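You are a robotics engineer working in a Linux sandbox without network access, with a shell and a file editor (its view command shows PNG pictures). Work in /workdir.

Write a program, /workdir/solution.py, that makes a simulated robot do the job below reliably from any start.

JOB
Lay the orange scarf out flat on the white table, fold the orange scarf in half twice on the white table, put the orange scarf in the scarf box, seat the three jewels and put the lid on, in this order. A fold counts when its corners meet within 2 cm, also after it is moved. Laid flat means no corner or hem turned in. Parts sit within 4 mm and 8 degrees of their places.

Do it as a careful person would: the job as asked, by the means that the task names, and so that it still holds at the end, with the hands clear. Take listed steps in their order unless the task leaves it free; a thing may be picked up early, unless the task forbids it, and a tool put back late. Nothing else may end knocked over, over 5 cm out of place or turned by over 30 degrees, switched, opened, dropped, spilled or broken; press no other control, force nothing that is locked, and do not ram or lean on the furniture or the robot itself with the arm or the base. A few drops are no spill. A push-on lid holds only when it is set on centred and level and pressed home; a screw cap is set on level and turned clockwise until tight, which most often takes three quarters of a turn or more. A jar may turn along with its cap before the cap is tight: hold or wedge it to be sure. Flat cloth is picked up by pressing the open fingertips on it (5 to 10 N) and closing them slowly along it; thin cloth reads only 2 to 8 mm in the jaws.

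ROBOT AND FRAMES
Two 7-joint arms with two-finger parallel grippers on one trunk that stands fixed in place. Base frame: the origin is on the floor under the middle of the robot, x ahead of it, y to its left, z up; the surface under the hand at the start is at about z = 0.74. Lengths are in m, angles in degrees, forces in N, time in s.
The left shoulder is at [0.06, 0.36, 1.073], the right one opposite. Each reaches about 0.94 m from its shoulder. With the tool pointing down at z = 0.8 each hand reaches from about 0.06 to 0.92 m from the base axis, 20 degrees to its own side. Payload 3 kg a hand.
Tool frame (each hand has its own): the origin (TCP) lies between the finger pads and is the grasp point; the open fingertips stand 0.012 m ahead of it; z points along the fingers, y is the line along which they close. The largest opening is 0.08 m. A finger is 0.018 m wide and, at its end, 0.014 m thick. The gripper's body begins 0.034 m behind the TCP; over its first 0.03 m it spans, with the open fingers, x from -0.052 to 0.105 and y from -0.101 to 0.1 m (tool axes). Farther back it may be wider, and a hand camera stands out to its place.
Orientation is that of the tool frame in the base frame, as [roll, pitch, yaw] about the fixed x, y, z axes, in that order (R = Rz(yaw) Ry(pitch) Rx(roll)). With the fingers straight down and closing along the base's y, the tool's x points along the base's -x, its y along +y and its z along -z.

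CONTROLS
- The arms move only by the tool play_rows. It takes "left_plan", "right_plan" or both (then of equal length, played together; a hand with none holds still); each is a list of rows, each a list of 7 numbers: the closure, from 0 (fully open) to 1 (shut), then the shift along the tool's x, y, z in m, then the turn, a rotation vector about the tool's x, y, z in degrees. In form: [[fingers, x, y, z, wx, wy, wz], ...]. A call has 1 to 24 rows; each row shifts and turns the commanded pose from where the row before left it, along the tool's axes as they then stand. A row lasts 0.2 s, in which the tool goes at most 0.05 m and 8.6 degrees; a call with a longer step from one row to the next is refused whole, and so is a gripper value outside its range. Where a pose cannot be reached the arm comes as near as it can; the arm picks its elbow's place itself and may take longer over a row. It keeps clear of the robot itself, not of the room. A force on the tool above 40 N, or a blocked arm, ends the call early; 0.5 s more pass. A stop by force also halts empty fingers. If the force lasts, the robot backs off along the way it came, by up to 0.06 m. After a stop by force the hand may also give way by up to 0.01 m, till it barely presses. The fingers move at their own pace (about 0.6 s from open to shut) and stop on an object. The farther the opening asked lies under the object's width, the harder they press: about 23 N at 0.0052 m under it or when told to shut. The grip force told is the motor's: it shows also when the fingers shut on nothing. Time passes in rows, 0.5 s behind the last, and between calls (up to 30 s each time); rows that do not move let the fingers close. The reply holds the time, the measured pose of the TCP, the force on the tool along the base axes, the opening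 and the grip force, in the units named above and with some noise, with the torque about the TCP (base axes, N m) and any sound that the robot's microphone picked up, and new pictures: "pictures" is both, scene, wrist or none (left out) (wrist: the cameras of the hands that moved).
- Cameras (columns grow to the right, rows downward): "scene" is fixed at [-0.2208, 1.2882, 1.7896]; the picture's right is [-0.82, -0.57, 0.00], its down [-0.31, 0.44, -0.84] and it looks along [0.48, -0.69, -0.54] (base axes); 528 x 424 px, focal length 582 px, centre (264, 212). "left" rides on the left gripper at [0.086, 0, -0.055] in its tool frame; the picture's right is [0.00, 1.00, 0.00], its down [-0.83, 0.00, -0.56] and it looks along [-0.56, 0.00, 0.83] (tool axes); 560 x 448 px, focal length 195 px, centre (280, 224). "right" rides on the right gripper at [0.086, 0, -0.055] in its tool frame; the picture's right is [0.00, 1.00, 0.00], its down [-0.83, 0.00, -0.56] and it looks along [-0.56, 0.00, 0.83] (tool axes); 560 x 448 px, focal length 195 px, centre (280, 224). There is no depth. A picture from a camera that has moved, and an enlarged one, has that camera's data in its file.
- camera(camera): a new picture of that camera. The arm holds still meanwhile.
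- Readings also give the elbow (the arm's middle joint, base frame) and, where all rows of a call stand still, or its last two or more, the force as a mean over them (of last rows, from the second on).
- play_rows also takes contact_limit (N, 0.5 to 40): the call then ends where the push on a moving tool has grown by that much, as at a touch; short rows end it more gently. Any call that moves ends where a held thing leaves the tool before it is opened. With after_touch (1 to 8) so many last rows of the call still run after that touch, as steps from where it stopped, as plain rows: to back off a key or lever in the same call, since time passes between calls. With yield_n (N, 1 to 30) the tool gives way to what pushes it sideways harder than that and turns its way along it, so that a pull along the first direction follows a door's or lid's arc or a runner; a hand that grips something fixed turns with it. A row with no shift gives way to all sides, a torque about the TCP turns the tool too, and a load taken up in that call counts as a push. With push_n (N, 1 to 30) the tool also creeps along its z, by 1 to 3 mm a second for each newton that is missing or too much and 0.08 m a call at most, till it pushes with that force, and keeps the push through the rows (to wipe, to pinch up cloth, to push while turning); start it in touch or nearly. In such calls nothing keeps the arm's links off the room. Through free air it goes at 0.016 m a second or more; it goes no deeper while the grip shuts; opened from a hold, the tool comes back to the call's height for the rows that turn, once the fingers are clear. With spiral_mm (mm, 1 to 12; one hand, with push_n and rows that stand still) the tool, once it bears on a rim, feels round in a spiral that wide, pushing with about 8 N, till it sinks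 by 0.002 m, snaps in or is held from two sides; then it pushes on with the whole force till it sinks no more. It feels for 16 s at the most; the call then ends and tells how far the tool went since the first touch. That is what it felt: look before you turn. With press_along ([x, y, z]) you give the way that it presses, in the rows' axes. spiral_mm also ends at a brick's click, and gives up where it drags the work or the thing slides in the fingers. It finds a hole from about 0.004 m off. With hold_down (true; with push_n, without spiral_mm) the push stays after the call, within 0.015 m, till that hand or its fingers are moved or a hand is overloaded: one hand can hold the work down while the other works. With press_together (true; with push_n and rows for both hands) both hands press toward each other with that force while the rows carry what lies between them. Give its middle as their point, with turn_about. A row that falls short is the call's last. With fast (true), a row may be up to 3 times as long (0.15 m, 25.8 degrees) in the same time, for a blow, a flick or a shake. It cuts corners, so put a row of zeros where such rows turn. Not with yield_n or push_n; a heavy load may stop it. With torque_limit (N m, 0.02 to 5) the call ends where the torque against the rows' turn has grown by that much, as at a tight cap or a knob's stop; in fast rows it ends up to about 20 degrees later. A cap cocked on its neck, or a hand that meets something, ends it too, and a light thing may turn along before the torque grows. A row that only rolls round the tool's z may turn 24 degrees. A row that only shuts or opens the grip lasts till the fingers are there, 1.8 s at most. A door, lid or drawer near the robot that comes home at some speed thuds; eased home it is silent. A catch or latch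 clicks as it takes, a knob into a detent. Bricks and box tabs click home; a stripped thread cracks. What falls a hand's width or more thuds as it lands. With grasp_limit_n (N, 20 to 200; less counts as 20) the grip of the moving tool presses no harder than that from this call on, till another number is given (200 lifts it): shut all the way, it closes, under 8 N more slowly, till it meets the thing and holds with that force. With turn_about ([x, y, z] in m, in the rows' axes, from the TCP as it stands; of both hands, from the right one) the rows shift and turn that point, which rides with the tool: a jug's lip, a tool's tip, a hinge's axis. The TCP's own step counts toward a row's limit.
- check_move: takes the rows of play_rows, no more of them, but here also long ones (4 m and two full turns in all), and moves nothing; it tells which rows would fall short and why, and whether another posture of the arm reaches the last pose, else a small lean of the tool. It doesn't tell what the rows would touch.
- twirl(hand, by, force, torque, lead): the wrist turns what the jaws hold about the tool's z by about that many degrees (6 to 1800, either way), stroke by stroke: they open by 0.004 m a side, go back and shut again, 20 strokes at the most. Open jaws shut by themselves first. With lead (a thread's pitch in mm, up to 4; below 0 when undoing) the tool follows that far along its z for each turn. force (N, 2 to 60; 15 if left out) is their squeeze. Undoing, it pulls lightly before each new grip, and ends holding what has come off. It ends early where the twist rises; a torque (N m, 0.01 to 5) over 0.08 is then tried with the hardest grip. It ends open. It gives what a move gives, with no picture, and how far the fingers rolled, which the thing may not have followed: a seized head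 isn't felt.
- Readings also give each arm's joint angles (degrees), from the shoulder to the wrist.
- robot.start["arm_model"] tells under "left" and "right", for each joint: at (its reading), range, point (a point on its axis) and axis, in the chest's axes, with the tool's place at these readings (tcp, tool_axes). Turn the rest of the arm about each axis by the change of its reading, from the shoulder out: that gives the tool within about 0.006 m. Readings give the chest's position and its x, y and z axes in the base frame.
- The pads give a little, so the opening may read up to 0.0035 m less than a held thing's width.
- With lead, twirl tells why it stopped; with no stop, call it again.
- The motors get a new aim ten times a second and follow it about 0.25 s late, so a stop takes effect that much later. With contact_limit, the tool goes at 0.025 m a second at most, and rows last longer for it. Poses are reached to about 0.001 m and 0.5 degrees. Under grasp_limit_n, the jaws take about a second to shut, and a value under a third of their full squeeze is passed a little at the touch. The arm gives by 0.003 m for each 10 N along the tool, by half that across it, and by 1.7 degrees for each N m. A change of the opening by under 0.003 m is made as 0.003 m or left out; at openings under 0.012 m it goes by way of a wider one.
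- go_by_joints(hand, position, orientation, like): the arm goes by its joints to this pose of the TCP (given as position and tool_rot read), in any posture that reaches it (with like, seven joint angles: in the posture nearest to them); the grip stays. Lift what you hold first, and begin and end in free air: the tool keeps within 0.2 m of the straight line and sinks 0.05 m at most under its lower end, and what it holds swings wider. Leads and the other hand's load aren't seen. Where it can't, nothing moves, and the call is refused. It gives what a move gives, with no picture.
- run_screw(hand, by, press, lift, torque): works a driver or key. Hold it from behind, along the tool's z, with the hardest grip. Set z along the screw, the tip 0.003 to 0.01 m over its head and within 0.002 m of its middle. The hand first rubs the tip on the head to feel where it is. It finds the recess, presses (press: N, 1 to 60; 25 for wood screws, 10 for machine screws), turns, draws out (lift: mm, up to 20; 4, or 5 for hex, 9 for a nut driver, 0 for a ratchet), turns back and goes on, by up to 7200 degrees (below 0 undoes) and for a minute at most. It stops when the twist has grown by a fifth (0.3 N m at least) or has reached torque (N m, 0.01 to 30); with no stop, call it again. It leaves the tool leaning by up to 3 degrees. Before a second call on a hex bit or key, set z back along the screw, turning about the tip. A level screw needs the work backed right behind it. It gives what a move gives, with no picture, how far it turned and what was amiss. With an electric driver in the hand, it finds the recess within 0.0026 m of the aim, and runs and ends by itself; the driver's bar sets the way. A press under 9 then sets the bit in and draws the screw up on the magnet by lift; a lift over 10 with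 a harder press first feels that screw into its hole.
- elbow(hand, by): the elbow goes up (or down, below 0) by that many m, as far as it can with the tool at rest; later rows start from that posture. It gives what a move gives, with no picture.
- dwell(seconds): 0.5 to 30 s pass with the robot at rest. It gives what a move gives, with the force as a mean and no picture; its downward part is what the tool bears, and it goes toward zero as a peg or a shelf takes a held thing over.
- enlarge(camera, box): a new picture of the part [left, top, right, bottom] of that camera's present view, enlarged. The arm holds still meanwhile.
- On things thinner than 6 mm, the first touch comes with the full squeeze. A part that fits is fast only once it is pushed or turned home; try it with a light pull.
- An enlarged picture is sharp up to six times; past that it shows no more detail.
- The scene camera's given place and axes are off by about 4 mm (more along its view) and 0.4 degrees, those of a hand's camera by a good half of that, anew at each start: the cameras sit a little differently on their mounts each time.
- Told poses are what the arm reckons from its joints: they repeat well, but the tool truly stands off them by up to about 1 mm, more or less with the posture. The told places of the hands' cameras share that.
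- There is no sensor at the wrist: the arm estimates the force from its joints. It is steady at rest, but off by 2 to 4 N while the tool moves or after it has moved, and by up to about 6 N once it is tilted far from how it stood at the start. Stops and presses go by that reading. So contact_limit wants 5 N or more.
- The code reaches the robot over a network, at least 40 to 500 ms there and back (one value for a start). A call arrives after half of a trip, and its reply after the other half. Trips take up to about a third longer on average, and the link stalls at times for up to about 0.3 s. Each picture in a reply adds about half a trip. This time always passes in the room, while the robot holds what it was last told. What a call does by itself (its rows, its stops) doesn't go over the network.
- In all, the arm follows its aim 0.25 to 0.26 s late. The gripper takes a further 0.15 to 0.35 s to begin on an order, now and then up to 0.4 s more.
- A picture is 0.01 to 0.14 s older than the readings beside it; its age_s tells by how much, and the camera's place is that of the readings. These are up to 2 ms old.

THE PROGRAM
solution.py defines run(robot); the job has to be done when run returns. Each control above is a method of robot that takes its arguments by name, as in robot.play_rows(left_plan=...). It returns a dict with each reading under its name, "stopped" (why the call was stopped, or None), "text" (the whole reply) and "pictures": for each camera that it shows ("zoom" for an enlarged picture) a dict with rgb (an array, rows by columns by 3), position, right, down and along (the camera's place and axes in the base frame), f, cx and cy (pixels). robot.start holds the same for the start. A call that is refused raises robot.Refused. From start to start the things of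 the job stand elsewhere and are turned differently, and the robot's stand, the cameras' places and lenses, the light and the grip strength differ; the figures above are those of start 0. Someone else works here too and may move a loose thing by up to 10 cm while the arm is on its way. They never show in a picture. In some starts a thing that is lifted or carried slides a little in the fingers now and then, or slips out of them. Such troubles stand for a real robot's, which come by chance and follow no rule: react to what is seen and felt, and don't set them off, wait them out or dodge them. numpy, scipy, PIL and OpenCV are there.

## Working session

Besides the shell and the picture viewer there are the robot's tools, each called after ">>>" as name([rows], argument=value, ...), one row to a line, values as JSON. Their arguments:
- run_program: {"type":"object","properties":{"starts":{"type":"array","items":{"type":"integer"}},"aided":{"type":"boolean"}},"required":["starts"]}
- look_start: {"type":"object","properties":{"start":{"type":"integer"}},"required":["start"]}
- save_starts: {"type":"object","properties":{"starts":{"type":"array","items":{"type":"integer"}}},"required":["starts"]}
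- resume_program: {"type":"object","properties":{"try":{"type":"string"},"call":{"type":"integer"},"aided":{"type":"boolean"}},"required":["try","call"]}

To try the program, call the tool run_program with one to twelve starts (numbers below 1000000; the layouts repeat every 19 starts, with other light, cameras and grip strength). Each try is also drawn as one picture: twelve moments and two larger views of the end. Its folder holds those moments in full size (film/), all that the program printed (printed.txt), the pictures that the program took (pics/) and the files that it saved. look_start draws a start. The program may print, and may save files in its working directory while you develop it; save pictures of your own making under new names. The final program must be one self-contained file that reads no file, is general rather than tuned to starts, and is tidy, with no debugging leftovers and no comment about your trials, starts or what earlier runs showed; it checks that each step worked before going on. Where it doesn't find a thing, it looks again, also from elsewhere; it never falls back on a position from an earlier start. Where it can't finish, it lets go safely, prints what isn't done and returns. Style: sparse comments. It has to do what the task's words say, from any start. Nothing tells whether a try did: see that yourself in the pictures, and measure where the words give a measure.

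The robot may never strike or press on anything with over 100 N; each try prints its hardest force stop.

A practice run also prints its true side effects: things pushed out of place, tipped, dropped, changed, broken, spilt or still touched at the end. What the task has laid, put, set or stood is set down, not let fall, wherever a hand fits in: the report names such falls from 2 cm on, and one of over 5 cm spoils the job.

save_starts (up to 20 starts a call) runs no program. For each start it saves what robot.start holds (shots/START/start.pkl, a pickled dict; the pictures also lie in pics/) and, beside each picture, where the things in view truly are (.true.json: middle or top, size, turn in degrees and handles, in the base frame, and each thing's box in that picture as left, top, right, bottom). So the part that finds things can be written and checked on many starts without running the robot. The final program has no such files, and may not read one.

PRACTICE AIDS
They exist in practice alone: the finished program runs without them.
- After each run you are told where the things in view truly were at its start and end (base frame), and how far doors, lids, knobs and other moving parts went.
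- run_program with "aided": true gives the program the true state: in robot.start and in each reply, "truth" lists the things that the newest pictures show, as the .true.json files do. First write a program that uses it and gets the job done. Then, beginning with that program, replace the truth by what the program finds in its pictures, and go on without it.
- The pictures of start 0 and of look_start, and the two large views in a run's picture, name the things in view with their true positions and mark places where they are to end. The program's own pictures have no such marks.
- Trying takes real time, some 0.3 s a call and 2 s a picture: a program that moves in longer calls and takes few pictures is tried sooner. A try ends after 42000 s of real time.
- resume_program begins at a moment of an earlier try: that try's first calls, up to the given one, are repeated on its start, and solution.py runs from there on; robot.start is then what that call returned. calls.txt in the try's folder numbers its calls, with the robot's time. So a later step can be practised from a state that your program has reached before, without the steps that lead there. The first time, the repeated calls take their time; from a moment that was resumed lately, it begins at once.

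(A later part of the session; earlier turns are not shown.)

```bash
cd /workdir; cat src/d_scarf.py
```

```text
# ---------------------------------------------------------------- the scarf

class Scarf:
    """Spreads, folds and packs the scarf."""

    SQUARE_ON = {'left': -90, 'right': 90}
    OVERHANG = 0.018

    def __init__(self, rig, bench):
        self.rig, self.bench = rig, bench
        self.folds, self.packed, self.picks, self.passes = 0, False, 0, 0
        self.yaws, self.lane = self.SQUARE_ON, 0.0

    def holds(self, hand):
        return 0.0006 < self.rig.width[hand] < 0.02 and self.rig.gap[hand] < 0.001

    def outline(self, hand, x, y, z):
        """The points of the table that the scarf covers, seen from above."""
        edge = self.bench.edge
        self.rig.travel(hand, (edge + x, y), z, 0)
        grid = Frame((edge + 0.253, y)).grid((0.5, 0.8), 0.001)
        points = grid[cloth_mask(self.rig.look(hand).sample(raised(grid, TABLE + 0.002)), 0.001)]
        if len(points) < 3000:
            raise Trouble('the scarf is not where it was')
        return points

    def watch(self, y=None):
        y = self.lane if y is None else y
        self.rig.park('right')
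        for _ in range(2):
            points = self.outline('left', 0.12, max(y, -0.2), 1.13)
            y, before = points[:, 1].mean(), y
            if abs(y - before) < 0.1:
                break
        sheet = Sheet(points)
        D.cloth('watch', round(sheet.area / SCARF ** 2, 3), 'sides', (sheet.sides * 1000).astype(int), 'miss', (np.array(list(sheet.missing.values())) * 1000).astype(int), round(sheet.frame.yaw))  #D
        return sheet

    def pinch(self, spots, gap=0.044, force=7, floor=TABLE):
        """Presses open fingers on the cloth, closes them along it and lifts it a little."""
        rig = self.rig

        def height(hand, gap):
            return floor + TIP + 0.001 + (gap / 2 + 0.014) * abs(np.sin(np.radians(spots[hand].get('roll', 0))))

        rig.play({hand: dict(spot, z=max(floor + 0.1, rig.pose[hand][2] - 0.2), gap=gap) for hand, spot in spots.items()},
                 {**{hand: dict(z=height(hand, gap) + 0.015) for hand in spots}, 'step': 0.035},
                 {**{hand: dict(z=height(hand, gap)) for hand in spots}, 'step': 0.006})
        rig.play({**{hand: {} for hand in spots}, 'rows': 5}, push_n=force)
        for _ in range(4):
            rig.gap.update({hand: min(rig.width[hand], gap) for hand in spots})
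            left = max(rig.gap[hand] for hand in spots)
            shut = {hand: dict(gap=0, z=rig.pose[hand][2] + height(hand, 0) - height(hand, left)) for hand in spots}
            if not rig.play({**shut, 'rows': max(1, int(left / 0.004))}, push_n=force):
                break
        rig.play({**{hand: dict(z=floor + TIP + 0.025) for hand in spots}, 'step': 0.012}, {'rows': 2}, grasp_limit_n=200)
        rig.look(next(iter(spots)), (140, 150, 420, 374)); D.cloth('pinched', {h: rig.width[h] for h in spots})  #D
        return all(self.holds(hand) for hand in spots)

    def drop(self, *hands, gap=0.056):
        self.rig.play({hand: dict(gap=gap) for hand in hands}, {'rows': 3}, grasp_limit_n=200)
        self.rig.play({hand: dict(z=max(0.86, self.rig.pose[hand][2])) for hand in hands})

    def haul(self, *legs):
        self.rig.play(*legs)
        if not all(self.holds(hand) for hand in HANDS if hand in legs[0]):
            raise Trouble('the scarf slipped from the fingers')

    def both(self, width, x, z, step=0.045):
        """A leg for the two hands side by side, x ahead of the table's edge."""
        return {'step': step, **{hand: within_reach(hand, (self.bench.edge + x, self.lane + SIDE[hand] * width / 2), z,
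                                                    self.yaws[hand]) for hand in HANDS}}

    def slanted(self, hand, x, y, z, tilt, splay=0, shift=0):
        """The pose with the fingertips x ahead of the table's edge, tilted away from the robot and splayed outward.

        With a shift, the place is that of the lower fingertip, so far from the middle of the jaws.
        """
        cos, sin = toward(tilt)
        xy = np.array([self.bench.edge + x, y]) + (shift * cos - TIP * sin) * toward(SIDE[hand] * splay)
        return dict(xy=xy, z=z + shift * sin + TIP * cos, yaw=self.SQUARE_ON[hand] + SIDE[hand] * splay, lean=0, roll=SIDE[hand] * tilt)

    def grip_overhang(self, places):
        """Scoops up the hem that hangs over the table's edge with the lower finger and shuts the jaws on it.

        Close to its shoulder a hand has to be splayed for that; tells by how much.
        """
        rig = self.rig
        tilt = D.tilt
        splay = {hand: np.clip(200 * (SIDE[hand] * y - self.bench.edge + 0.22), 0, 30) for hand, y in places.items()}

        def leg(x, z, gap, step):
            return {'step': step, **{hand: dict(self.slanted(hand, x - splay[hand] / 7000, y, TABLE + z, tilt, splay[hand], gap / 2), gap=gap)
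                                     for hand, y in places.items()}}

        for hand, y in places.items():
            rig.rise(hand, 0.96)
            rig.swing(hand, [45, 25, 0, 155, -130, 45, 90], **self.slanted(hand, 0.06, y, 0.94, tilt, splay[hand]))
        rig.play(leg(-0.02, 0.04, 0.07, 0.045), leg(-0.035, 0, 0.07, 0.03), leg(-0.035, -0.04, 0.07, 0.03), {'rows': 1},
                 leg(-0.003, -0.04, 0.07, 0.015))
        D.log('joints', [np.array(rig.joints[h]).astype(int).tolist() for h in places])  #D
        rig.play(leg(-0.003, -0.022, 0.048, 0.005), leg(-0.009, -0.003, 0.024, 0.005), leg(-0.003, 0.0, 0.014, 0.003), {'rows': 2})
        rig.play(leg(-0.003, 0.002, 0.0, 0.005), {'rows': 3})
        [self.rig.look(h, (140, 150, 420, 374)) for h in places]; D.cloth('scooped', dict(self.rig.width))  #D
        self.haul(leg(0.002, 0.03, 0.0, 0.01))
        return splay

    def slip_out(self, *hands):
        """Opens slanted hands and draws them back from under the cloth."""
        rig = self.rig
        rig.play({hand: dict(gap=0.03) for hand in hands}, {'rows': 3}, grasp_limit_n=200)
        rig.play({'step': 0.025, **{hand: dict(x=rig.pose[hand][0] - 0.04, z=0.82) for hand in hands}},
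                 {hand: dict(x=self.bench.edge + 0.1, z=0.96) for hand in hands})

    def pick_up(self, sheet):
        """Lifts the scarf with the left hand by the sharpest tip of its outline."""
        tips = cv2.convexHull(sheet.points.astype(np.float32))[:, 0]
        options = []
        for tip in sorted(tips, key=lambda tip: sharpness(sheet.points, tip, 0.06)):
            along = inward(sheet.points, tip)
            xy = tip + 0.02 * along
            yaw = nearest(heading(along), -50, 180)
            if (reaches('left', xy) and self.bench.level(xy) == TABLE and self.bench.finger_room(xy, yaw, 0.06, 'scarf') > 0.003
                    and all(span(xy, other['xy']) > 0.04 for other in options)):
                options.append(dict(xy=xy, yaw=yaw))
        if not options:
            raise Trouble('no part of the scarf can be pinched')
        spot = options[self.picks % len(options)]
        D.log('tip', spot['xy'], spot['yaw'])  #D
        if not self.pinch({'left': spot}, 0.06):
            self.picks += 1
            raise Trouble('the scarf was not pinched')
        self.haul({'left': dict(z=0.95), 'step': 0.03}, {'left': dict(xy=(0.53, np.clip(spot['xy'][1], 0, 0.3)), z=1.28)})

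    def take_trailing_corner(self):
        """Draws the hanging scarf over the table's edge; the right hand takes the corner that comes last."""
        rig, edge = self.rig, self.bench.edge

        def leg(x, y, z, step, roll=0):
            pose = within_reach('left', (edge + x, self.lane + y), z, -50)
            return {'left': dict(pose, lean=pose['lean'] + roll * 0.75, roll=pose['roll'] - roll * 0.65), 'step': step}

        def trailing():
            points = self.outline('right', 0.12, self.lane - 0.12, 1.02)
            behind = points[(points - rig.pose['left'][:2]) @ toward(50) < 0]
            if len(behind) < 500:
                raise Trouble('the trailing scarf was not seen')
            tip = behind[np.argmax(span(behind, rig.pose['left']))]
            D.cloth('trail', tip, heading(inward(points, tip)), sharpness(points, tip, 0.05))  #D
            return tip, inward(points, tip)

        self.haul(leg(-0.06, -0.05, 1.26, 0.048), leg(-0.06, -0.15, 1.02, 0.048), leg(0.33, 0.1, 0.94, 0.035),
                  leg(0.36, 0.27, 0.85, 0.035, 18))
        tip, along = trailing()
        for height in (0.95, 1.03):
            if tip[0] < edge + 0.025:
                self.haul(leg(0.4, 0.25, height, 0.035, 18), leg(0.4, 0.3, 0.85, 0.035, 18))
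                tip, along = trailing()
        for inset, roll in ((0.02, 1.5), (0.03, 0), (0.016, 3)):
            if self.pinch({'right': dict(xy=tip + inset * along, yaw=max(heading(along) - 90, -75), roll=roll)}):
                return
            self.drop('right')
            tip, along = trailing()
        raise Trouble('the trailing corner was not pinched')

    def stretch(self, least, most, z):
        """Draws the hands apart, no farther than the scarf allows, and tells how far apart they may be."""
        self.haul(self.both(least, 0.2, z), {'rows': 2})
        taut = self.rig.play(self.both(most, 0.2, z, 0.003), contact_limit=7)
        width = span(self.rig.pose['left'], self.rig.pose['right']) - (0.02 if taut else 0)
        D.log('taut', least, most, width, dict(self.rig.width))  #D
        self.rig.play(self.both(width, 0.2, z), contact_limit=40)
        return width

    def lay_triangle(self):
        """Lays the scarf down from its diagonal, so that a neighbour of the right hand's corner points outward."""
        self.yaws = {'left': 0, 'right': 0}
        apart = min(0.42, 1.1 * span(self.rig.pose['left'], self.rig.pose['right']))
        width = self.stretch(apart, 0.46, 1.1)
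        self.haul(self.both(width, 0.42, 1.07), self.both(width, 0.35, 0.99, 0.03),
                  self.both(width, 0.14, 0.81, 0.035), self.both(width, 0.06, 0.78, 0.03))
        self.drop('left', gap=0.04)

    def take_apex(self):
        """Pinches the top layer at the triangle's tip with the left hand."""
        for lean, inset in ((12, 0.016), (8, 0.028), (15, 0.022)):
            points = self.outline('left', 0.17, self.lane + 0.1, 1.1)
            apex = points[np.argmax(points[:, 0])]
            hem = heading(apex - self.rig.pose['right'][:2])
            D.cloth('apex', apex, hem, span(apex, self.rig.pose['right']), heading(inward(points, apex)), sharpness(points, apex, 0.05))  #D
            spot = within_reach('left', Frame(apex, hem).at(-inset, 0.016), TABLE + TIP, hem - 90, lean)
            if self.pinch({'left': spot}) and self.rig.width['left'] < 0.004:
                return
            self.drop('left')
        raise Trouble('the second corner was not pinched')

    def open_out(self, sheet):
        """Gets two neighbouring corners of the crumpled scarf into the hands and draws it over the edge onto the table."""
        bench = self.bench
        self.pick_up(sheet)
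        if len(bench.jewels) < len(POCKETS) or bench.in_the_way():
            self.haul({'left': dict(xy=(0.56, 0.45), z=1.36)})
            bench.clear_with_right()
        self.take_trailing_corner()
        self.lay_triangle()
        self.take_apex()
        self.yaws = {'left': 0, 'right': 45}
        width = self.stretch(0.25, 0.28, 1.14)
        self.haul(self.both(width, -0.03, 1.12), self.both(width, -0.03, 0.95),
                  self.both(width, 0.17, 0.79, 0.03), self.both(width, 0.355, 0.78, 0.03))
        self.drop(*HANDS)

    def slide_to_edge(self, sheet):
        """Slides the scarf with shut fingers till its near hem hangs over the edge; tells the length of that hem."""
        rig = self.rig
        tips = dict(zip(HANDS, (sheet.tip[Sheet.NEAR_LEFT], sheet.tip[Sheet.NEAR_RIGHT])))
        length = span(*tips.values())
        hem = Frame(np.mean(list(tips.values()), 0), heading(tips['left'] - tips['right']) - 90)
        goal = Frame((self.bench.edge - self.OVERHANG - 0.002, self.lane))
        across = {hand: SIDE[hand] * (length / 2 - 0.035) for hand in HANDS}
        rig.play({hand: dict(xy=hem.at(0.048, across[hand]), z=0.84, yaw=self.SQUARE_ON[hand], lean=0, roll=0, gap=0.004) for hand in HANDS},
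                 {**{hand: dict(z=TABLE + TIP + 0.015) for hand in HANDS}, 'step': 0.035},
                 {**{hand: dict(z=TABLE + TIP + 0.002) for hand in HANDS}, 'step': 0.006})
        rig.play({**{hand: {} for hand in HANDS}, 'rows': 4}, push_n=5)
        rig.play({**{hand: dict(xy=goal.at(0.048, across[hand])) for hand in HANDS}, 'step': 0.012}, {'rows': 1}, push_n=5)
        rig.play({hand: dict(z=0.8) for hand in HANDS}, {hand: dict(x=self.bench.edge + 0.12, z=0.96) for hand in HANDS})
        D.cloth('slid', length)  #D
        return length

    def lay_again(self, sheet):
        """Lets the scarf hang from its near corners, held flat, and lays it down again toward the robot."""
        half = self.slide_to_edge(sheet) / 2 - 0.014
        places = {hand: self.lane + SIDE[hand] * half for hand in HANDS}
        splay = self.grip_overhang(places)

        def leg(x, z, step=0.045):
            return {'step': step, **{hand: self.slanted(hand, x, y, z, 35, splay[hand]) for hand, y in places.items()}}

        far = min(0.48, 0.87 - self.bench.edge)
        self.haul(leg(0.07, 0.87), leg(0.22, 1.12), leg(far, 1.09), {'rows': 3})
        D.cloth('hung')  #D
        self.haul(leg(far - 0.08, 1.03, 0.03), leg(0.12, 0.79, 0.03), leg(0.045, 0.762, 0.02))
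        self.slip_out(*HANDS)

    def lay_flat(self, sheet):
        """Works on the scarf till it lies flat in the work area."""
        fresh = True
        for _ in range(8):
            if sheet.matches((SCARF, SCARF), 0.01 + 0.001 * min(self.passes, 5)):
                return sheet
            if sheet.has_near_hem(0.05 if fresh else 0.025):
                self.lay_again(sheet)
                self.passes, fresh = self.passes + 1, False
            else:
                self.open_out(sheet)
                fresh = True
            sheet = self.watch()
        raise Trouble('the scarf did not come to lie flat')

    def first_fold(self, sheet):
        """Lifts the scarf by its middle line and draws it, doubled, onto the table till its hems just hang over the edge."""
        middles = {hand: sheet.midway(1, SIDE[hand], 0.014) for hand in HANDS}
        yaw, width = heading(middles['left'] - middles['right']) - 90, span(*middles.values())
        if not self.pinch({hand: within_reach(hand, middles[hand], TABLE + TIP, yaw + self.SQUARE_ON[hand]) for hand in HANDS}, 0.033, 9):
            self.drop(*HANDS)
            raise Trouble('the middle of the scarf was not pinched')
        self.yaws = self.SQUARE_ON
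        self.haul({**{hand: dict(z=0.96) for hand in HANDS}, 'step': 0.03}, self.both(width, -0.025, 0.97),
                  self.both(width, -0.025, 0.87, 0.035), self.both(width, 0.07, 0.8, 0.03), self.both(width, 0.137, 0.78, 0.02))
        self.drop(*HANDS)

    def second_fold(self, sheet):
        """Lifts the halved scarf by the middles of its hems and its crease, and lays it down doubled, toward the left."""
        rig, edge = self.rig, self.bench.edge
        crease = sheet.midway(0, 1, 0.02)
        rig.travel('left', (edge + 0.2, self.lane + 0.3), 1.0, -90)
        rig.travel('right', (edge + 0.1, self.lane - 0.05), 0.97, 90)
        self.grip_overhang({'right': sheet.midway(0, -1, 0)[1] - 0.007})
        rig.go('left', xy=crease + (0.03, 0.1), z=0.92, yaw=-180, lean=8, roll=0)
        for gap in (0.05, 0.06):
            if self.pinch({'left': within_reach('left', crease, TABLE + TIP, -180, 6)}, gap):
                break
            self.drop('left')
        else:
            raise Trouble('the crease was not pinched')

        def leg(x, y, z, step=0.025, tilt=32):
            return {'right': self.slanted('right', x, y + 0.012, z - 0.008, tilt),
                    'left': within_reach('left', (crease[0] + x, y), z, -180, 10), 'step': step}

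        end = np.clip(0.08, self.lane, self.lane + 0.18)
        D.log('joints', [np.array(rig.joints[h]).astype(int).tolist() for h in HANDS])  #D
        if D.elbow: rig.read(rig.robot.elbow(hand='left', by=0.15)); D.log('elbow', rig.joints['left'])  #D
        self.haul(leg(0.005, crease[1] - 0.005, 0.84, tilt=45), leg(0.06, crease[1] - 0.02, 0.96), leg(0.06, end - 0.26, 0.96))
        D.cloth('hanging', [np.array(rig.joints[h]).astype(int).tolist() for h in HANDS])  #D
        self.haul(leg(0.06, end - 0.19, 0.885), leg(0.06, end - 0.12, 0.85), leg(0.06, end - 0.05, 0.8), leg(0.06, end, 0.778, 0.02))
        rig.look('right', FULL); rig.look('left', FULL); D.cloth('laid')  #D
        self.drop('left', gap=0.045)
        self.slip_out('right')

    def pack(self, sheet):
        """Draws the folded scarf by its closed corner over the box's rim, along one of the box's diagonals."""
        rig, box = self.rig, self.bench.box
        inside, out = box.at(*INSIDE), sheet.frame.yaw + 45
        for inset, gap in ((0.026, 0.06), (0.035, 0.05)):
            if self.pinch({'left': dict(xy=sheet.corner[Sheet.FAR_LEFT] - inset * toward(out), yaw=out - 180, lean=0, roll=0)}, gap):
                break
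            self.drop('left')
        else:
            raise Trouble('the folded scarf was not pinched')
        way = nearest(box.yaw + 45, heading(inside - rig.pose['left'][:2]), 90)

        def leg(ahead, z, step=0.02):
            return {'left': within_reach('left', inside + ahead * toward(way), z, way - 180), 'step': step}

        D.log('way', way, out)  #D
        self.haul({'left': dict(z=0.81), 'step': 0.015}, leg(-0.17, 0.83), leg(-0.04, 0.83), leg(0.05, 0.82), leg(0.09, 0.785, 0.012))
        D.cloth('in')  #D
        self.drop('left', gap=0.04)
        box, view = self.bench.measure('left', box, BOX_SIZE, BOX_TOP, nearest(box.yaw, 0, 90))
        grid = box.grid((0.4, 0.45), 0.001)
        local = box.local(grid[cloth_mask(view.sample(raised(grid, TABLE + 0.012)), 0.001)])
        D.cloth('packed', len(local), local.min(0), local.max(0))  #D

    def fold_and_pack(self):
        bench = self.bench
        bench.clear_with_left()
        self.lane = bench.work.xy[1]
        sheet = self.watch(bench.cloth[:, 1].mean() if len(bench.cloth) else None)
        shapes = (SCARF, SCARF), (SCARF / 2 - self.OVERHANG, SCARF), (SCARF / 2, SCARF / 2)
        if not sheet.matches(shapes[self.folds], 0.03):
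            self.folds = 0
        if self.folds == 0:
            sheet = self.lay_flat(sheet)
        while self.folds < 2:
            (self.first_fold, self.second_fold)[self.folds](sheet)
            self.folds += 1
            sheet = self.watch()
            if not sheet.matches(shapes[self.folds], 0.03):
                raise Trouble('the fold is not true')
        self.pack(sheet)
        self.packed = True
        bench.cloth = bench.cloth[:0]

    def let_go(self):
        """Lowers the scarf onto the work area if a hand has it."""
        rig, bench = self.rig, self.bench
        hands = [hand for hand in HANDS if self.holds(hand) and hand not in bench.held]
        if len(hands) == 2:
            rig.play({hands.pop(): dict(gap=0.03)}, {'rows': 3}, grasp_limit_n=200)
        for hand in hands:
            bench.let_go(OTHER[hand])
            rig.park(OTHER[hand])
            if rig.pose[hand][2] > 0.79 or rig.pose[hand][0] < bench.edge + 0.03:
                x, y = bench.edge + 0.16, bench.work.xy[1]
                yaw = nearest(rig.pose[hand][3], easy_yaw(hand, (x, y)), 180)
                rig.play({hand: within_reach(hand, rig.pose[hand][:2], max(rig.pose[hand][2], 1.2), rig.pose[hand][3])},
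                         {hand: within_reach(hand, (x, y - 0.08), 1.24, yaw)},
                         {hand: within_reach(hand, (x, y + 0.08), 0.785, yaw), 'step': 0.03})
            self.drop(hand, gap=0.03)


def let_go(bench, scarf):
    """Empties both hands as gently as it can."""
    for step in (scarf.let_go, lambda: bench.let_go('left'), lambda: bench.let_go('right'), lambda: bench.rig.park(*HANDS)):
        for _ in range(3):
            try:
                step()
                break
            except Trouble as trouble:
                print(f'While letting go: {trouble}.')


def run(robot):
    rig = Rig(robot)
    bench = Bench(rig)
    scarf = Scarf(rig, bench)
    for _ in range(14):
        try:
            bench.prepare()
            if not scarf.packed:
                scarf.fold_and_pack()
            for name in POCKETS:
                if name not in bench.seated:
                    bench.seat(name)
            bench.close_box()
            break
        except SystemExit: return  #D
        except Trouble as trouble:
            print(f'Trying again: {trouble}.')
            D.trouble(trouble, rig)  #D
            let_go(bench, scarf)
    try:
        rig.park(*HANDS)
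    except Trouble as trouble:
        print(f'While taking the hands away: {trouble}.')
    undone = ['folding and packing the scarf'] * (not scarf.packed)
    undone += [f'seating the {name}' for name in POCKETS if name not in bench.seated] + ['putting the lid on'] * (not bench.closed)
    print(f'Not done: {", ".join(undone)}.' if undone else 'Done.')
_run = run  #D
def run(robot):  #D
    try: _run(robot)  #D
    except SystemExit: pass  #D
    except Exception: import traceback; D.log('CRASH', traceback.format_exc())  #D
```

```bash
cd /workdir; cat src/a_base.py; cat src/dev.py
```

```text
"""Lays the scarf flat, folds it twice, packs it with the three jewels and closes the box."""
import cv2
import numpy as np
from scipy import ndimage
from scipy.optimize import least_squares
from scipy.spatial import cKDTree
from scipy.spatial.transform import Rotation
from scipy.stats import theilslopes

HANDS = ('left', 'right')
SIDE = {'left': 1, 'right': -1}
OTHER = {'left': 'right', 'right': 'left'}
OPEN = 0.08
TIP = 0.012
CAMERA_OFFSET = 0.086
REACH = 0.785
WIDE, FULL = (105, 0, 455, 280), (0, 0, 560, 448)
CARRY = 0.062

TABLE = 0.74
TABLE_SIZE = (0.51, 1.28)
SCARF = 0.35
BOX_SIZE, BOX_TOP = np.array([0.222, 0.278]), TABLE + 0.046
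LID_SIZE, LID_TOP = np.array([0.231, 0.287]), TABLE + 0.020
INSERT_TOP = TABLE + 0.029
INSIDE = (0.0, -0.028)
POCKETS = {'ring': (-0.068, 0.108), 'round brooch': (0.0, 0.108), 'square brooch': (0.068, 0.108)}
WIDTH = {'ring': 0.029, 'round brooch': 0.040, 'square brooch': 0.028, 'lid': 0.025}
HEIGHT = {'ring': 0.024, 'round brooch': 0.018, 'square brooch': 0.017, 'lid': 0.043}
DEPTH = {'ring': 0.013, 'round brooch': 0.008, 'square brooch': 0.008, 'lid': 0.018}


class Trouble(Exception):
    """A step did not work out."""


# ---------------------------------------------------------------- geometry

def unit(v):
    return np.asarray(v, float) / np.linalg.norm(v)


def heading(v):
    return float(np.degrees(np.arctan2(v[1], v[0])))


def toward(yaw):
    return np.array([np.cos(np.radians(yaw)), np.sin(np.radians(yaw))])


def span(p, q):
    return np.linalg.norm(np.asarray(p)[..., :2] - np.asarray(q)[..., :2], axis=-1)


def nearest(angle, to, period=360):
    return to + (angle - to + period / 2) % period - period / 2


def raised(xy, z):
    xy = np.asarray(xy, float)
    return np.concatenate([xy, np.broadcast_to(z, xy.shape[:-1])[..., None]], -1)


def shoulder(hand):
    return np.array([0.06, 0.36 * SIDE[hand]])


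def reaches(hand, xy, beyond=0.0):
    """Whether a hand gets to a place on the table with its fingers down; tilted, it gets a little beyond."""
    return span(xy, shoulder(hand)) < REACH + beyond


def easy_yaw(hand, xy):
    """The yaw at which the wrist is in the middle of its range."""
    return heading(np.asarray(xy)[:2] - shoulder(hand)) - 45 * SIDE[hand]


def tool_axes(pose):
    return Rotation.from_euler('ZXY', [pose[3], pose[5], 180 - pose[4]], degrees=True).as_matrix()


def within_reach(hand, xy, z, yaw, lean=0.0):
    """A pose whose fingers point outward just as far as the arm needs to get there."""
    away = toward(heading(np.asarray(xy) - shoulder(hand)) - yaw)
    for tilt in range(0, 44, 2):
        pose = np.array([*xy, z, yaw, lean + tilt * away[0], tilt * away[1]])
        fingers = tool_axes(pose)[:, 2]
        wrist = pose[:3] - 0.21 * fingers - raised(shoulder(hand), 1.073)
        if np.hypot(wrist @ fingers, np.linalg.norm(np.cross(wrist, fingers)) - 0.088) < 0.7:
            break
    return dict(xy=xy, z=z, yaw=yaw, lean=pose[4], roll=pose[5])


class Frame:
    """A place and a turn on the table."""

    def __init__(self, xy, yaw=0.0):
        self.xy, self.yaw = np.array(xy[:2], float), float(yaw)
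        self.axes = np.array([toward(yaw), toward(yaw + 90)])

    def at(self, a, b):
        return self.xy + np.stack(np.broadcast_arrays(a, b), -1) @ self.axes

    def local(self, points):
        return (np.asarray(points)[..., :2] - self.xy) @ self.axes.T

    def distance(self, points, size):
        beyond = np.abs(self.local(points)) - np.asarray(size) / 2
        return np.linalg.norm(np.maximum(beyond, 0), axis=-1) + np.minimum(beyond.max(-1), 0)

    def border(self, size):
        along, end = np.linspace(-0.5, 0.5, 25), np.full(25, 0.5)
        return self.at(np.r_[along, along, end, -end] * size[0], np.r_[end, -end, along, along] * size[1])

    def grid(self, size, step):
        a, b = (np.arange(-s / 2, s / 2, step) + step / 2 for s in size)
        return self.at(a[:, None], b[None, :])


def rectangle(points, yaw=None):
    """The smallest rectangle round the points: its first axis is the one nearest yaw, or the short one."""
    centre, size, angle = cv2.minAreaRect((points * 1000).astype(np.float32))
    size = np.array(size) / 1000
    swap = size[0] > size[1] if yaw is None else abs(nearest(angle, yaw, 180) - yaw) > 45
    if swap:
        size, angle = size[::-1], angle + 90
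    return Frame(np.array(centre) / 1000, nearest(angle, yaw or 0, 180)), size


# ---------------------------------------------------------------- vision

class View:
    """A picture with its camera, and with the table's colour made neutral."""

    def __init__(self, picture, white, mount):
        self.rgb = cv2.GaussianBlur((picture['rgb'] / white).astype(np.float32), (0, 0), 0.7)
        self.focal = picture['f']
        self.centre = np.array([picture['cx'], picture['cy']]) - 0.5
        self.told = (np.array(picture['position'], float),
                     np.array([picture['right'], picture['down'], picture['along']], float).T)
        self.set_mount(mount)

    def set_mount(self, mount):
        origin, axes = self.told
        self.origin = origin + axes @ mount[:3]
        self.axes = axes @ Rotation.from_rotvec(mount[3:]).as_matrix()

    def pixel(self, points):
        local = (points - self.origin) @ self.axes
        return self.centre + self.focal * local[..., :2] / np.maximum(local[..., 2:], 1e-4)

    def ray(self, pixels):
        return raised((pixels - self.centre) / self.focal, 1.0) @ self.axes.T

    def on_level(self, pixels, z):
        ray = self.ray(pixels)
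        return self.origin[:2] + ray[..., :2] * ((z - self.origin[2]) / ray[..., 2])[..., None]

    def sample(self, points):
        """The colours at a grid of points; black where they are out of view."""
        pixels = np.clip(self.pixel(points), -9, 9999).astype(np.float32)
        return cv2.remap(self.rgb, pixels[..., 0], pixels[..., 1], cv2.INTER_LINEAR)


def table_white(picture):
    """The colour cast of a picture from above, read off the table top."""
    view = View(picture, np.ones(3), np.zeros(6))
    pixels = view.sample(raised(Frame((0.63, 0.7 * view.origin[1])).grid((0.38, 0.6), 0.004), TABLE)).reshape(-1, 3)
    pale = pixels[(pixels.min(1) > 0.64 * pixels.max(1)) & (pixels.max(1) < 252)]
    return np.median(pale / pale[:, :1], 0)


class Colours:
    """Colour classes of a white-balanced picture."""

    def __init__(self, rgb):
        red, green, blue = np.moveaxis(rgb + 2.0, -1, 0)
        self.seen = rgb.sum(-1) > 0
        self.warmth = warmth = 1 - blue / red
        hue = (green - blue) / np.maximum(red - blue, 1)
        lit = red > 22
        yellow = np.interp(red, (235, 254), (0.57, 0.67))  # overexposed orange looks yellower
        self.orange = lit & (warmth > 0.4) & (hue > 0.3) & (hue < yellow)
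        self.bleached = (red > 248) & (warmth > 0.28) & (hue > 0.3) & (hue < 0.8)
        self.gold = lit & (warmth > 0.42) & (hue >= yellow + 0.02) & (hue < 0.9)
        self.red = lit & (green < 0.82 * red) & (abs(blue - green) < 0.22 * (red - green))
        self.pink = (red > 130) & (green > 0.6 * red) & (green < 0.88 * red) & (blue > green)
        self.teal = (green > 1.4 * red) & (green > 45)
        self.purple = (green < 0.8 * red) & (blue - green > 0.35 * (red - green))
        self.warm = (warmth > 0.15) & (hue > 0.25) & (hue < 0.9)


def disc(radius):
    return cv2.getStructuringElement(cv2.MORPH_ELLIPSE, (2 * max(1, round(radius)) + 1,) * 2)


def morph(mask, operation, radius):
    return cv2.morphologyEx(mask.astype(np.uint8), operation, disc(radius)).astype(bool)


def blobs(mask, least):
    """The connected parts of a mask that have at least so many cells, the largest first."""
    labels, _ = ndimage.label(mask)
    sizes = np.bincount(labels.ravel())[1:]
    return [labels == i + 1 for i in np.argsort(-sizes) if sizes[i] >= least]


def convex(mask):
    hull = cv2.convexHull(cv2.findNonZero(mask.astype(np.uint8)))
    return cv2.fillConvexPoly(np.zeros(mask.shape, np.uint8), hull, 1).astype(bool)


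def cloth_mask(rgb, step):
    colours = Colours(rgb)
    core = morph(colours.orange | colours.bleached, cv2.MORPH_OPEN, 0.002 / step)
    parts = blobs(morph(core, cv2.MORPH_CLOSE, 0.009 / step), 4e-4 / step ** 2)
    body = max(parts, key=lambda part: (part & colours.orange).sum(), default=np.zeros_like(core))
    if (body & colours.orange).sum() < 3e-4 / step ** 2:
        return np.zeros_like(core)
    fringe = morph(body, cv2.MORPH_DILATE, 0.012 / step) & colours.warm
    jewel = morph(colours.gold & (colours.warmth > 0.5) & ~colours.bleached, cv2.MORPH_OPEN, 0.001 / step)
    mask = morph((body & core) | (fringe & ~jewel), cv2.MORPH_OPEN, 0.001 / step)
    return ndimage.binary_fill_holes(blobs(morph(mask, cv2.MORPH_CLOSE, 0.008 / step), 1)[0])


def table_border(view, frame, width, depth):
    """How far along the frame's first axis the bright table top begins."""
    grid = frame.grid((depth, width), 0.001)
    rgb = view.sample(raised(grid, TABLE))
    light = rgb.min(-1)
    rise = np.where((rgb[6:, :, 0] > 0) & (rgb[:-6, :, 0] > 0), light[6:] - light[:-6], 0)
    profile = np.median(rise, 1)
    if profile.max() < 20:
        raise Trouble('the edge of the table was not seen')
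    return frame.local(grid[3:-3, 0][profile > 0.7 * profile.max()])[:, 0].mean()


def rim_pixels(view, frame, size, top, reach):
    """Pixels on the outline of a purple cuboid, with the side and the height of each."""
    found = []
    blur = 14
    step = 2.5 * np.linalg.norm(raised(frame.xy, top) - view.origin) / view.focal / (blur - 2)
    inward = np.arange(reach + blur * step, -reach - blur * step, -step)
    for axis in (0, 1):
        for sign in (-1, 1):
            wall_shows = sign * frame.local(view.origin)[axis] > size[axis] / 2
            z = TABLE if wall_shows else top
            across = sign * (size[axis] / 2 + inward)[None, :]
            along = np.linspace(-0.42, 0.42, 28)[:, None] * size[1 - axis]
            points = raised(frame.at(*((across, along) if axis == 0 else (along, across))), z)
            rgb = view.sample(points)
            colours = Colours(rgb)
            for line, green, purple, seen in zip(points, rgb[..., 1], colours.purple, colours.seen):
                first = np.argmax(purple)
                if not blur < first < len(line) - blur or not seen[first - blur:first + blur + 1].all():
                    continue
                drop = np.maximum(-np.diff(green[first - blur:first + blur + 1]), 0) ** 2
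                if green[first - blur] > 1.3 * green[first + blur]:
                    edge = first - blur + 0.5 + drop @ np.arange(len(drop)) / drop.sum()
                    found.append([*view.pixel(line[0] + edge * (line[1] - line[0])), z, axis, sign])
    return np.array(found).reshape(-1, 5)


def rim_errors(view, rim, frame, size):
    axis = rim[:, 3].astype(int)
    local = frame.local(view.on_level(rim[:, :2], rim[:, 2]))
    return rim[:, 4] * local[np.arange(len(rim)), axis] - size[axis] / 2


def fit_cuboid(view, frame, size, top):
    """Refines the place of the box or the lid on its outline; None if the outline does not fit."""
    for reach in (0.04, 0.015, 0.008):
        rim = rim_pixels(view, frame, size, top, reach)
        if min((rim[:, 3] == axis).sum() for axis in (0, 1)) < 16:
            return None
        fit = least_squares(lambda v: rim_errors(view, rim, Frame(v, v[2]), size), [*frame.xy, frame.yaw],
                            loss='soft_l1', f_scale=0.002, x_scale=[1, 1, 400])
        frame = Frame(fit.x, fit.x[2])
    return frame if np.median(np.abs(fit.fun)) < 0.004 and len(rim) > 50 else None


def find_cuboids(view, area):
    """The box and the lid among the purple things on the table."""
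    step, found = 0.003, {}
    grid = area.grid(TABLE_SIZE, step)
    purple = Colours(view.sample(raised(grid, TABLE + 0.03))).purple
    purple = sum(blobs(purple, 12), np.zeros_like(purple))
    for group in blobs(morph(purple, cv2.MORPH_DILATE, 0.03 / step), 0.02 / step ** 2):
        blob = group & purple
        frame, size = rectangle(grid[blob])
        if np.abs(size - LID_SIZE).max() > 0.05:
            continue
        solid = blob.sum() * step ** 2 > 0.55 * size.prod()
        frame = fit_cuboid(view, frame, *((LID_SIZE, LID_TOP) if solid else (BOX_SIZE, BOX_TOP)))
        if frame:
            found['lid' if solid else 'box'] = frame
    return found


def turned_to_insert(view, box):
    """The box's frame with its second axis toward the insert."""
    def warmth(end):
        strip = Frame(box.at(0, end * 0.1), box.yaw).grid((0.16, 0.04), 0.003)
        colours = Colours(view.sample(raised(strip, INSERT_TOP)))
        return np.median(colours.warmth[~colours.purple])
    return box if warmth(1) > warmth(-1) else Frame(box.xy, box.yaw + 180)


def find_jewels(view, grid, step, floor=TABLE, allowed=True):
    """The jewels that show on a grid over the table, as the points that each covers."""
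    colours = Colours(view.sample(raised(grid, floor + 0.016)))
    found = {}

    def take(name, mask, least, most):
        mask = mask & allowed
        for group in blobs(morph(mask, cv2.MORPH_DILATE, 0.004 / step), least / step ** 2):
            blob = convex(group & mask)
            if least < blob.sum() * step ** 2 < most and (group & mask).sum() > 0.2 * blob.sum():
                found[name] = grid[blob]
                return

    red = morph((colours.red | colours.pink) & allowed, cv2.MORPH_OPEN, 0.002 / step)
    cloth = morph(colours.orange, cv2.MORPH_OPEN, 0.004 / step)
    take('round brooch', morph(colours.teal, cv2.MORPH_OPEN, 0.002 / step), 3e-4, 16e-4)
    take('square brooch', red, 2e-4, 9e-4)
    take('ring', colours.gold & ~morph(red, cv2.MORPH_DILATE, 0.016 / step) & ~morph(cloth, cv2.MORPH_CLOSE, 0.008 / step),
         3.5e-4, 16e-4)
    return found


def sharpness(points, tip, radius):
    """The share of a disc round the tip that the cloth covers: a quarter at a flat corner."""
    return (span(points, tip) < radius).sum() * 1e-6 / (np.pi * radius ** 2)


def inward(points, tip):
    return unit(points[span(points, tip) < 0.05].mean(0) - tip)


class Sheet:
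    """The scarf from above: its points a millimetre apart, and the four straight sides that fit its outline."""

    CORNERS = NEAR_LEFT, NEAR_RIGHT, FAR_RIGHT, FAR_LEFT = (-1, 1), (-1, -1), (1, -1), (1, 1)

    def __init__(self, points):
        self.points = points
        self.frame, self.size = rectangle(points, 0)
        self.area = len(points) * 1e-6
        local = self.frame.local(points)
        sides = {(axis, sign): self.fit_side(local, axis, sign) for axis in (0, 1) for sign in (-1, 1)}
        self.corner, self.tip, self.missing = {}, {}, {}
        for key in self.CORNERS:
            (a, b), (c, d) = sides[0, key[0]], sides[1, key[1]]
            self.corner[key] = self.frame.at(*np.linalg.lstsq([[1, -a], [-c, 1]], [b, d], rcond=None)[0])
            self.tip[key] = points[np.argmax(local @ key)]
            self.missing[key] = span(points, self.corner[key]).min()
        self.sides = np.array([span(self.corner[key], self.corner[self.CORNERS[i - 3]]) for i, key in enumerate(self.CORNERS)])

    def fit_side(self, local, axis, sign):
        places = np.linspace(-0.38, 0.38, 15) * self.size[1 - axis]
        outmost = [sign * (sign * local[np.abs(local[:, 1 - axis] - place) < 0.002, axis]).max(initial=-1) for place in places]
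        return theilslopes(outmost, places)[:2]

    def midway(self, axis, sign, inset):
        """The point halfway along one of the sides, so far inside it."""
        local = self.frame.local(self.points)
        out, along = local[:, axis] * sign, local[:, 1 - axis]
        strip = along[np.abs(out - out.max() + 0.05) < 0.015]
        half = (strip.min() + strip.max()) / 2
        depth = sign * (out[np.abs(along - half) < 0.01].max(initial=0) - inset)
        return self.frame.at(*((depth, half) if axis == 0 else (half, depth)))

    def matches(self, size, slack):
        """Whether the near, right, far and left side are as long as those of a rectangle, with all its corners there."""
        return (np.abs(self.sides - np.tile(size[::-1], 2)).max() < slack and max(self.missing.values()) < slack
                and self.area > (1 - 3 * slack) * np.prod(size))

    def has_near_hem(self, slack):
        ends = self.tip[self.NEAR_LEFT], self.tip[self.NEAR_RIGHT]
        return (self.area > 0.6 * SCARF ** 2 and -slack < span(*ends) - SCARF < 0.02 and abs(heading(ends[0] - ends[1]) - 90) < 25
                and cKDTree(self.points[::7]).query(np.linspace(*ends, 30))[0].max() < 0.015)


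import os, pickle, sys, time  #D
class Dev:  #D
    def __init__(s):  #D
        s.truth, s.t, s.pics, s.cap = {}, 0, [], 75  #D
        try: s.start = int(os.getcwd().split('start')[-1])  #D
        except ValueError: s.start = 0  #D
        s.var = s.start // 19; s.tilt = 48; s.elbow = False; s.t0 = time.time()  #D
    def log(s, *a):  #D
        f = lambda v: np.round(v, 4).tolist() if isinstance(v, (np.ndarray, float, np.floating)) else v  #D
        print(f'{s.t:5.0f}|{(time.time() - s.t0) / 60:.0f}', *map(f, a), file=open('log.txt', 'a'))  #D
    def reply(s, r):  #D
        s.t = r.get('clock', s.t); s.last = r  #D
        if time.time() - s.t0 > s.cap * 60: s.cap = 1e9; s.log('CAP'); raise SystemExit  #D
        if r.get('truth'): s.truth = {**s.truth, **{t['name']: t for t in r['truth']}}  #D
        ex = [x[:170] for x in r.get('text', '').split('\n') if not x.startswith(('left_', 'right_', 'chest', 'clock', 'left joints allow', 'right joints allow', 'stops so far')) and 'changed by as much as was asked' not in x]  #D
        if ex and s.t and 'zoom' not in r.get('pictures', {}): s.log('   TEXT', ex)  #D
    def picture(s, r, hand, rig):  #D
        s.reply(r)  #D
        s.pics.append(dict(pic=r['pictures']['zoom'], tag=sys._getframe(2).f_code.co_name, hand=hand, t=s.t, truth=s.truth, pose=dict(rig.pose), mount=rig.mount[hand], white=rig.white.get(hand)))  #D
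        pickle.dump(s.pics[-1], open('log.pkl', 'ab'))  #D
    def cloth(s, tag, *a):  #D
        t = s.truth.get('orange scarf', {}); c = np.array(t.get('own_corners', [[0, 0, 0]] * 4))  #D
        d = sorted(int(1000 * np.linalg.norm(c[i] - c[j])) for i in range(4) for j in range(i))  #D
        s.log(tag, *a, 'T', str(t.get('own_corners')).replace(' ', '').replace('0.', '.'), t.get('lies_open'), 'd', str(d).replace(' ', ''))  #D
    def trouble(s, trouble, rig):  #D
        import traceback; s.log('TROUBLE', trouble, [f.name for f in traceback.extract_tb(sys.exc_info()[2])], {h: p.round(3).tolist() for h, p in rig.pose.items()}, rig.width)  #D
    def true(s, name):  #D
        t = s.truth.get({'ring': 'scarf ring', 'box': 'scarf box', 'lid': 'scarf box lid'}.get(name, name), {})  #D
        return t.get('centre'), t.get('yaw'), t.get('tilt')  #D
D = Dev()  #D
def print(*a, _p=print, **k):  #D
    _p(*a, **{'file': open('log.txt', 'a'), **k})  #D
```

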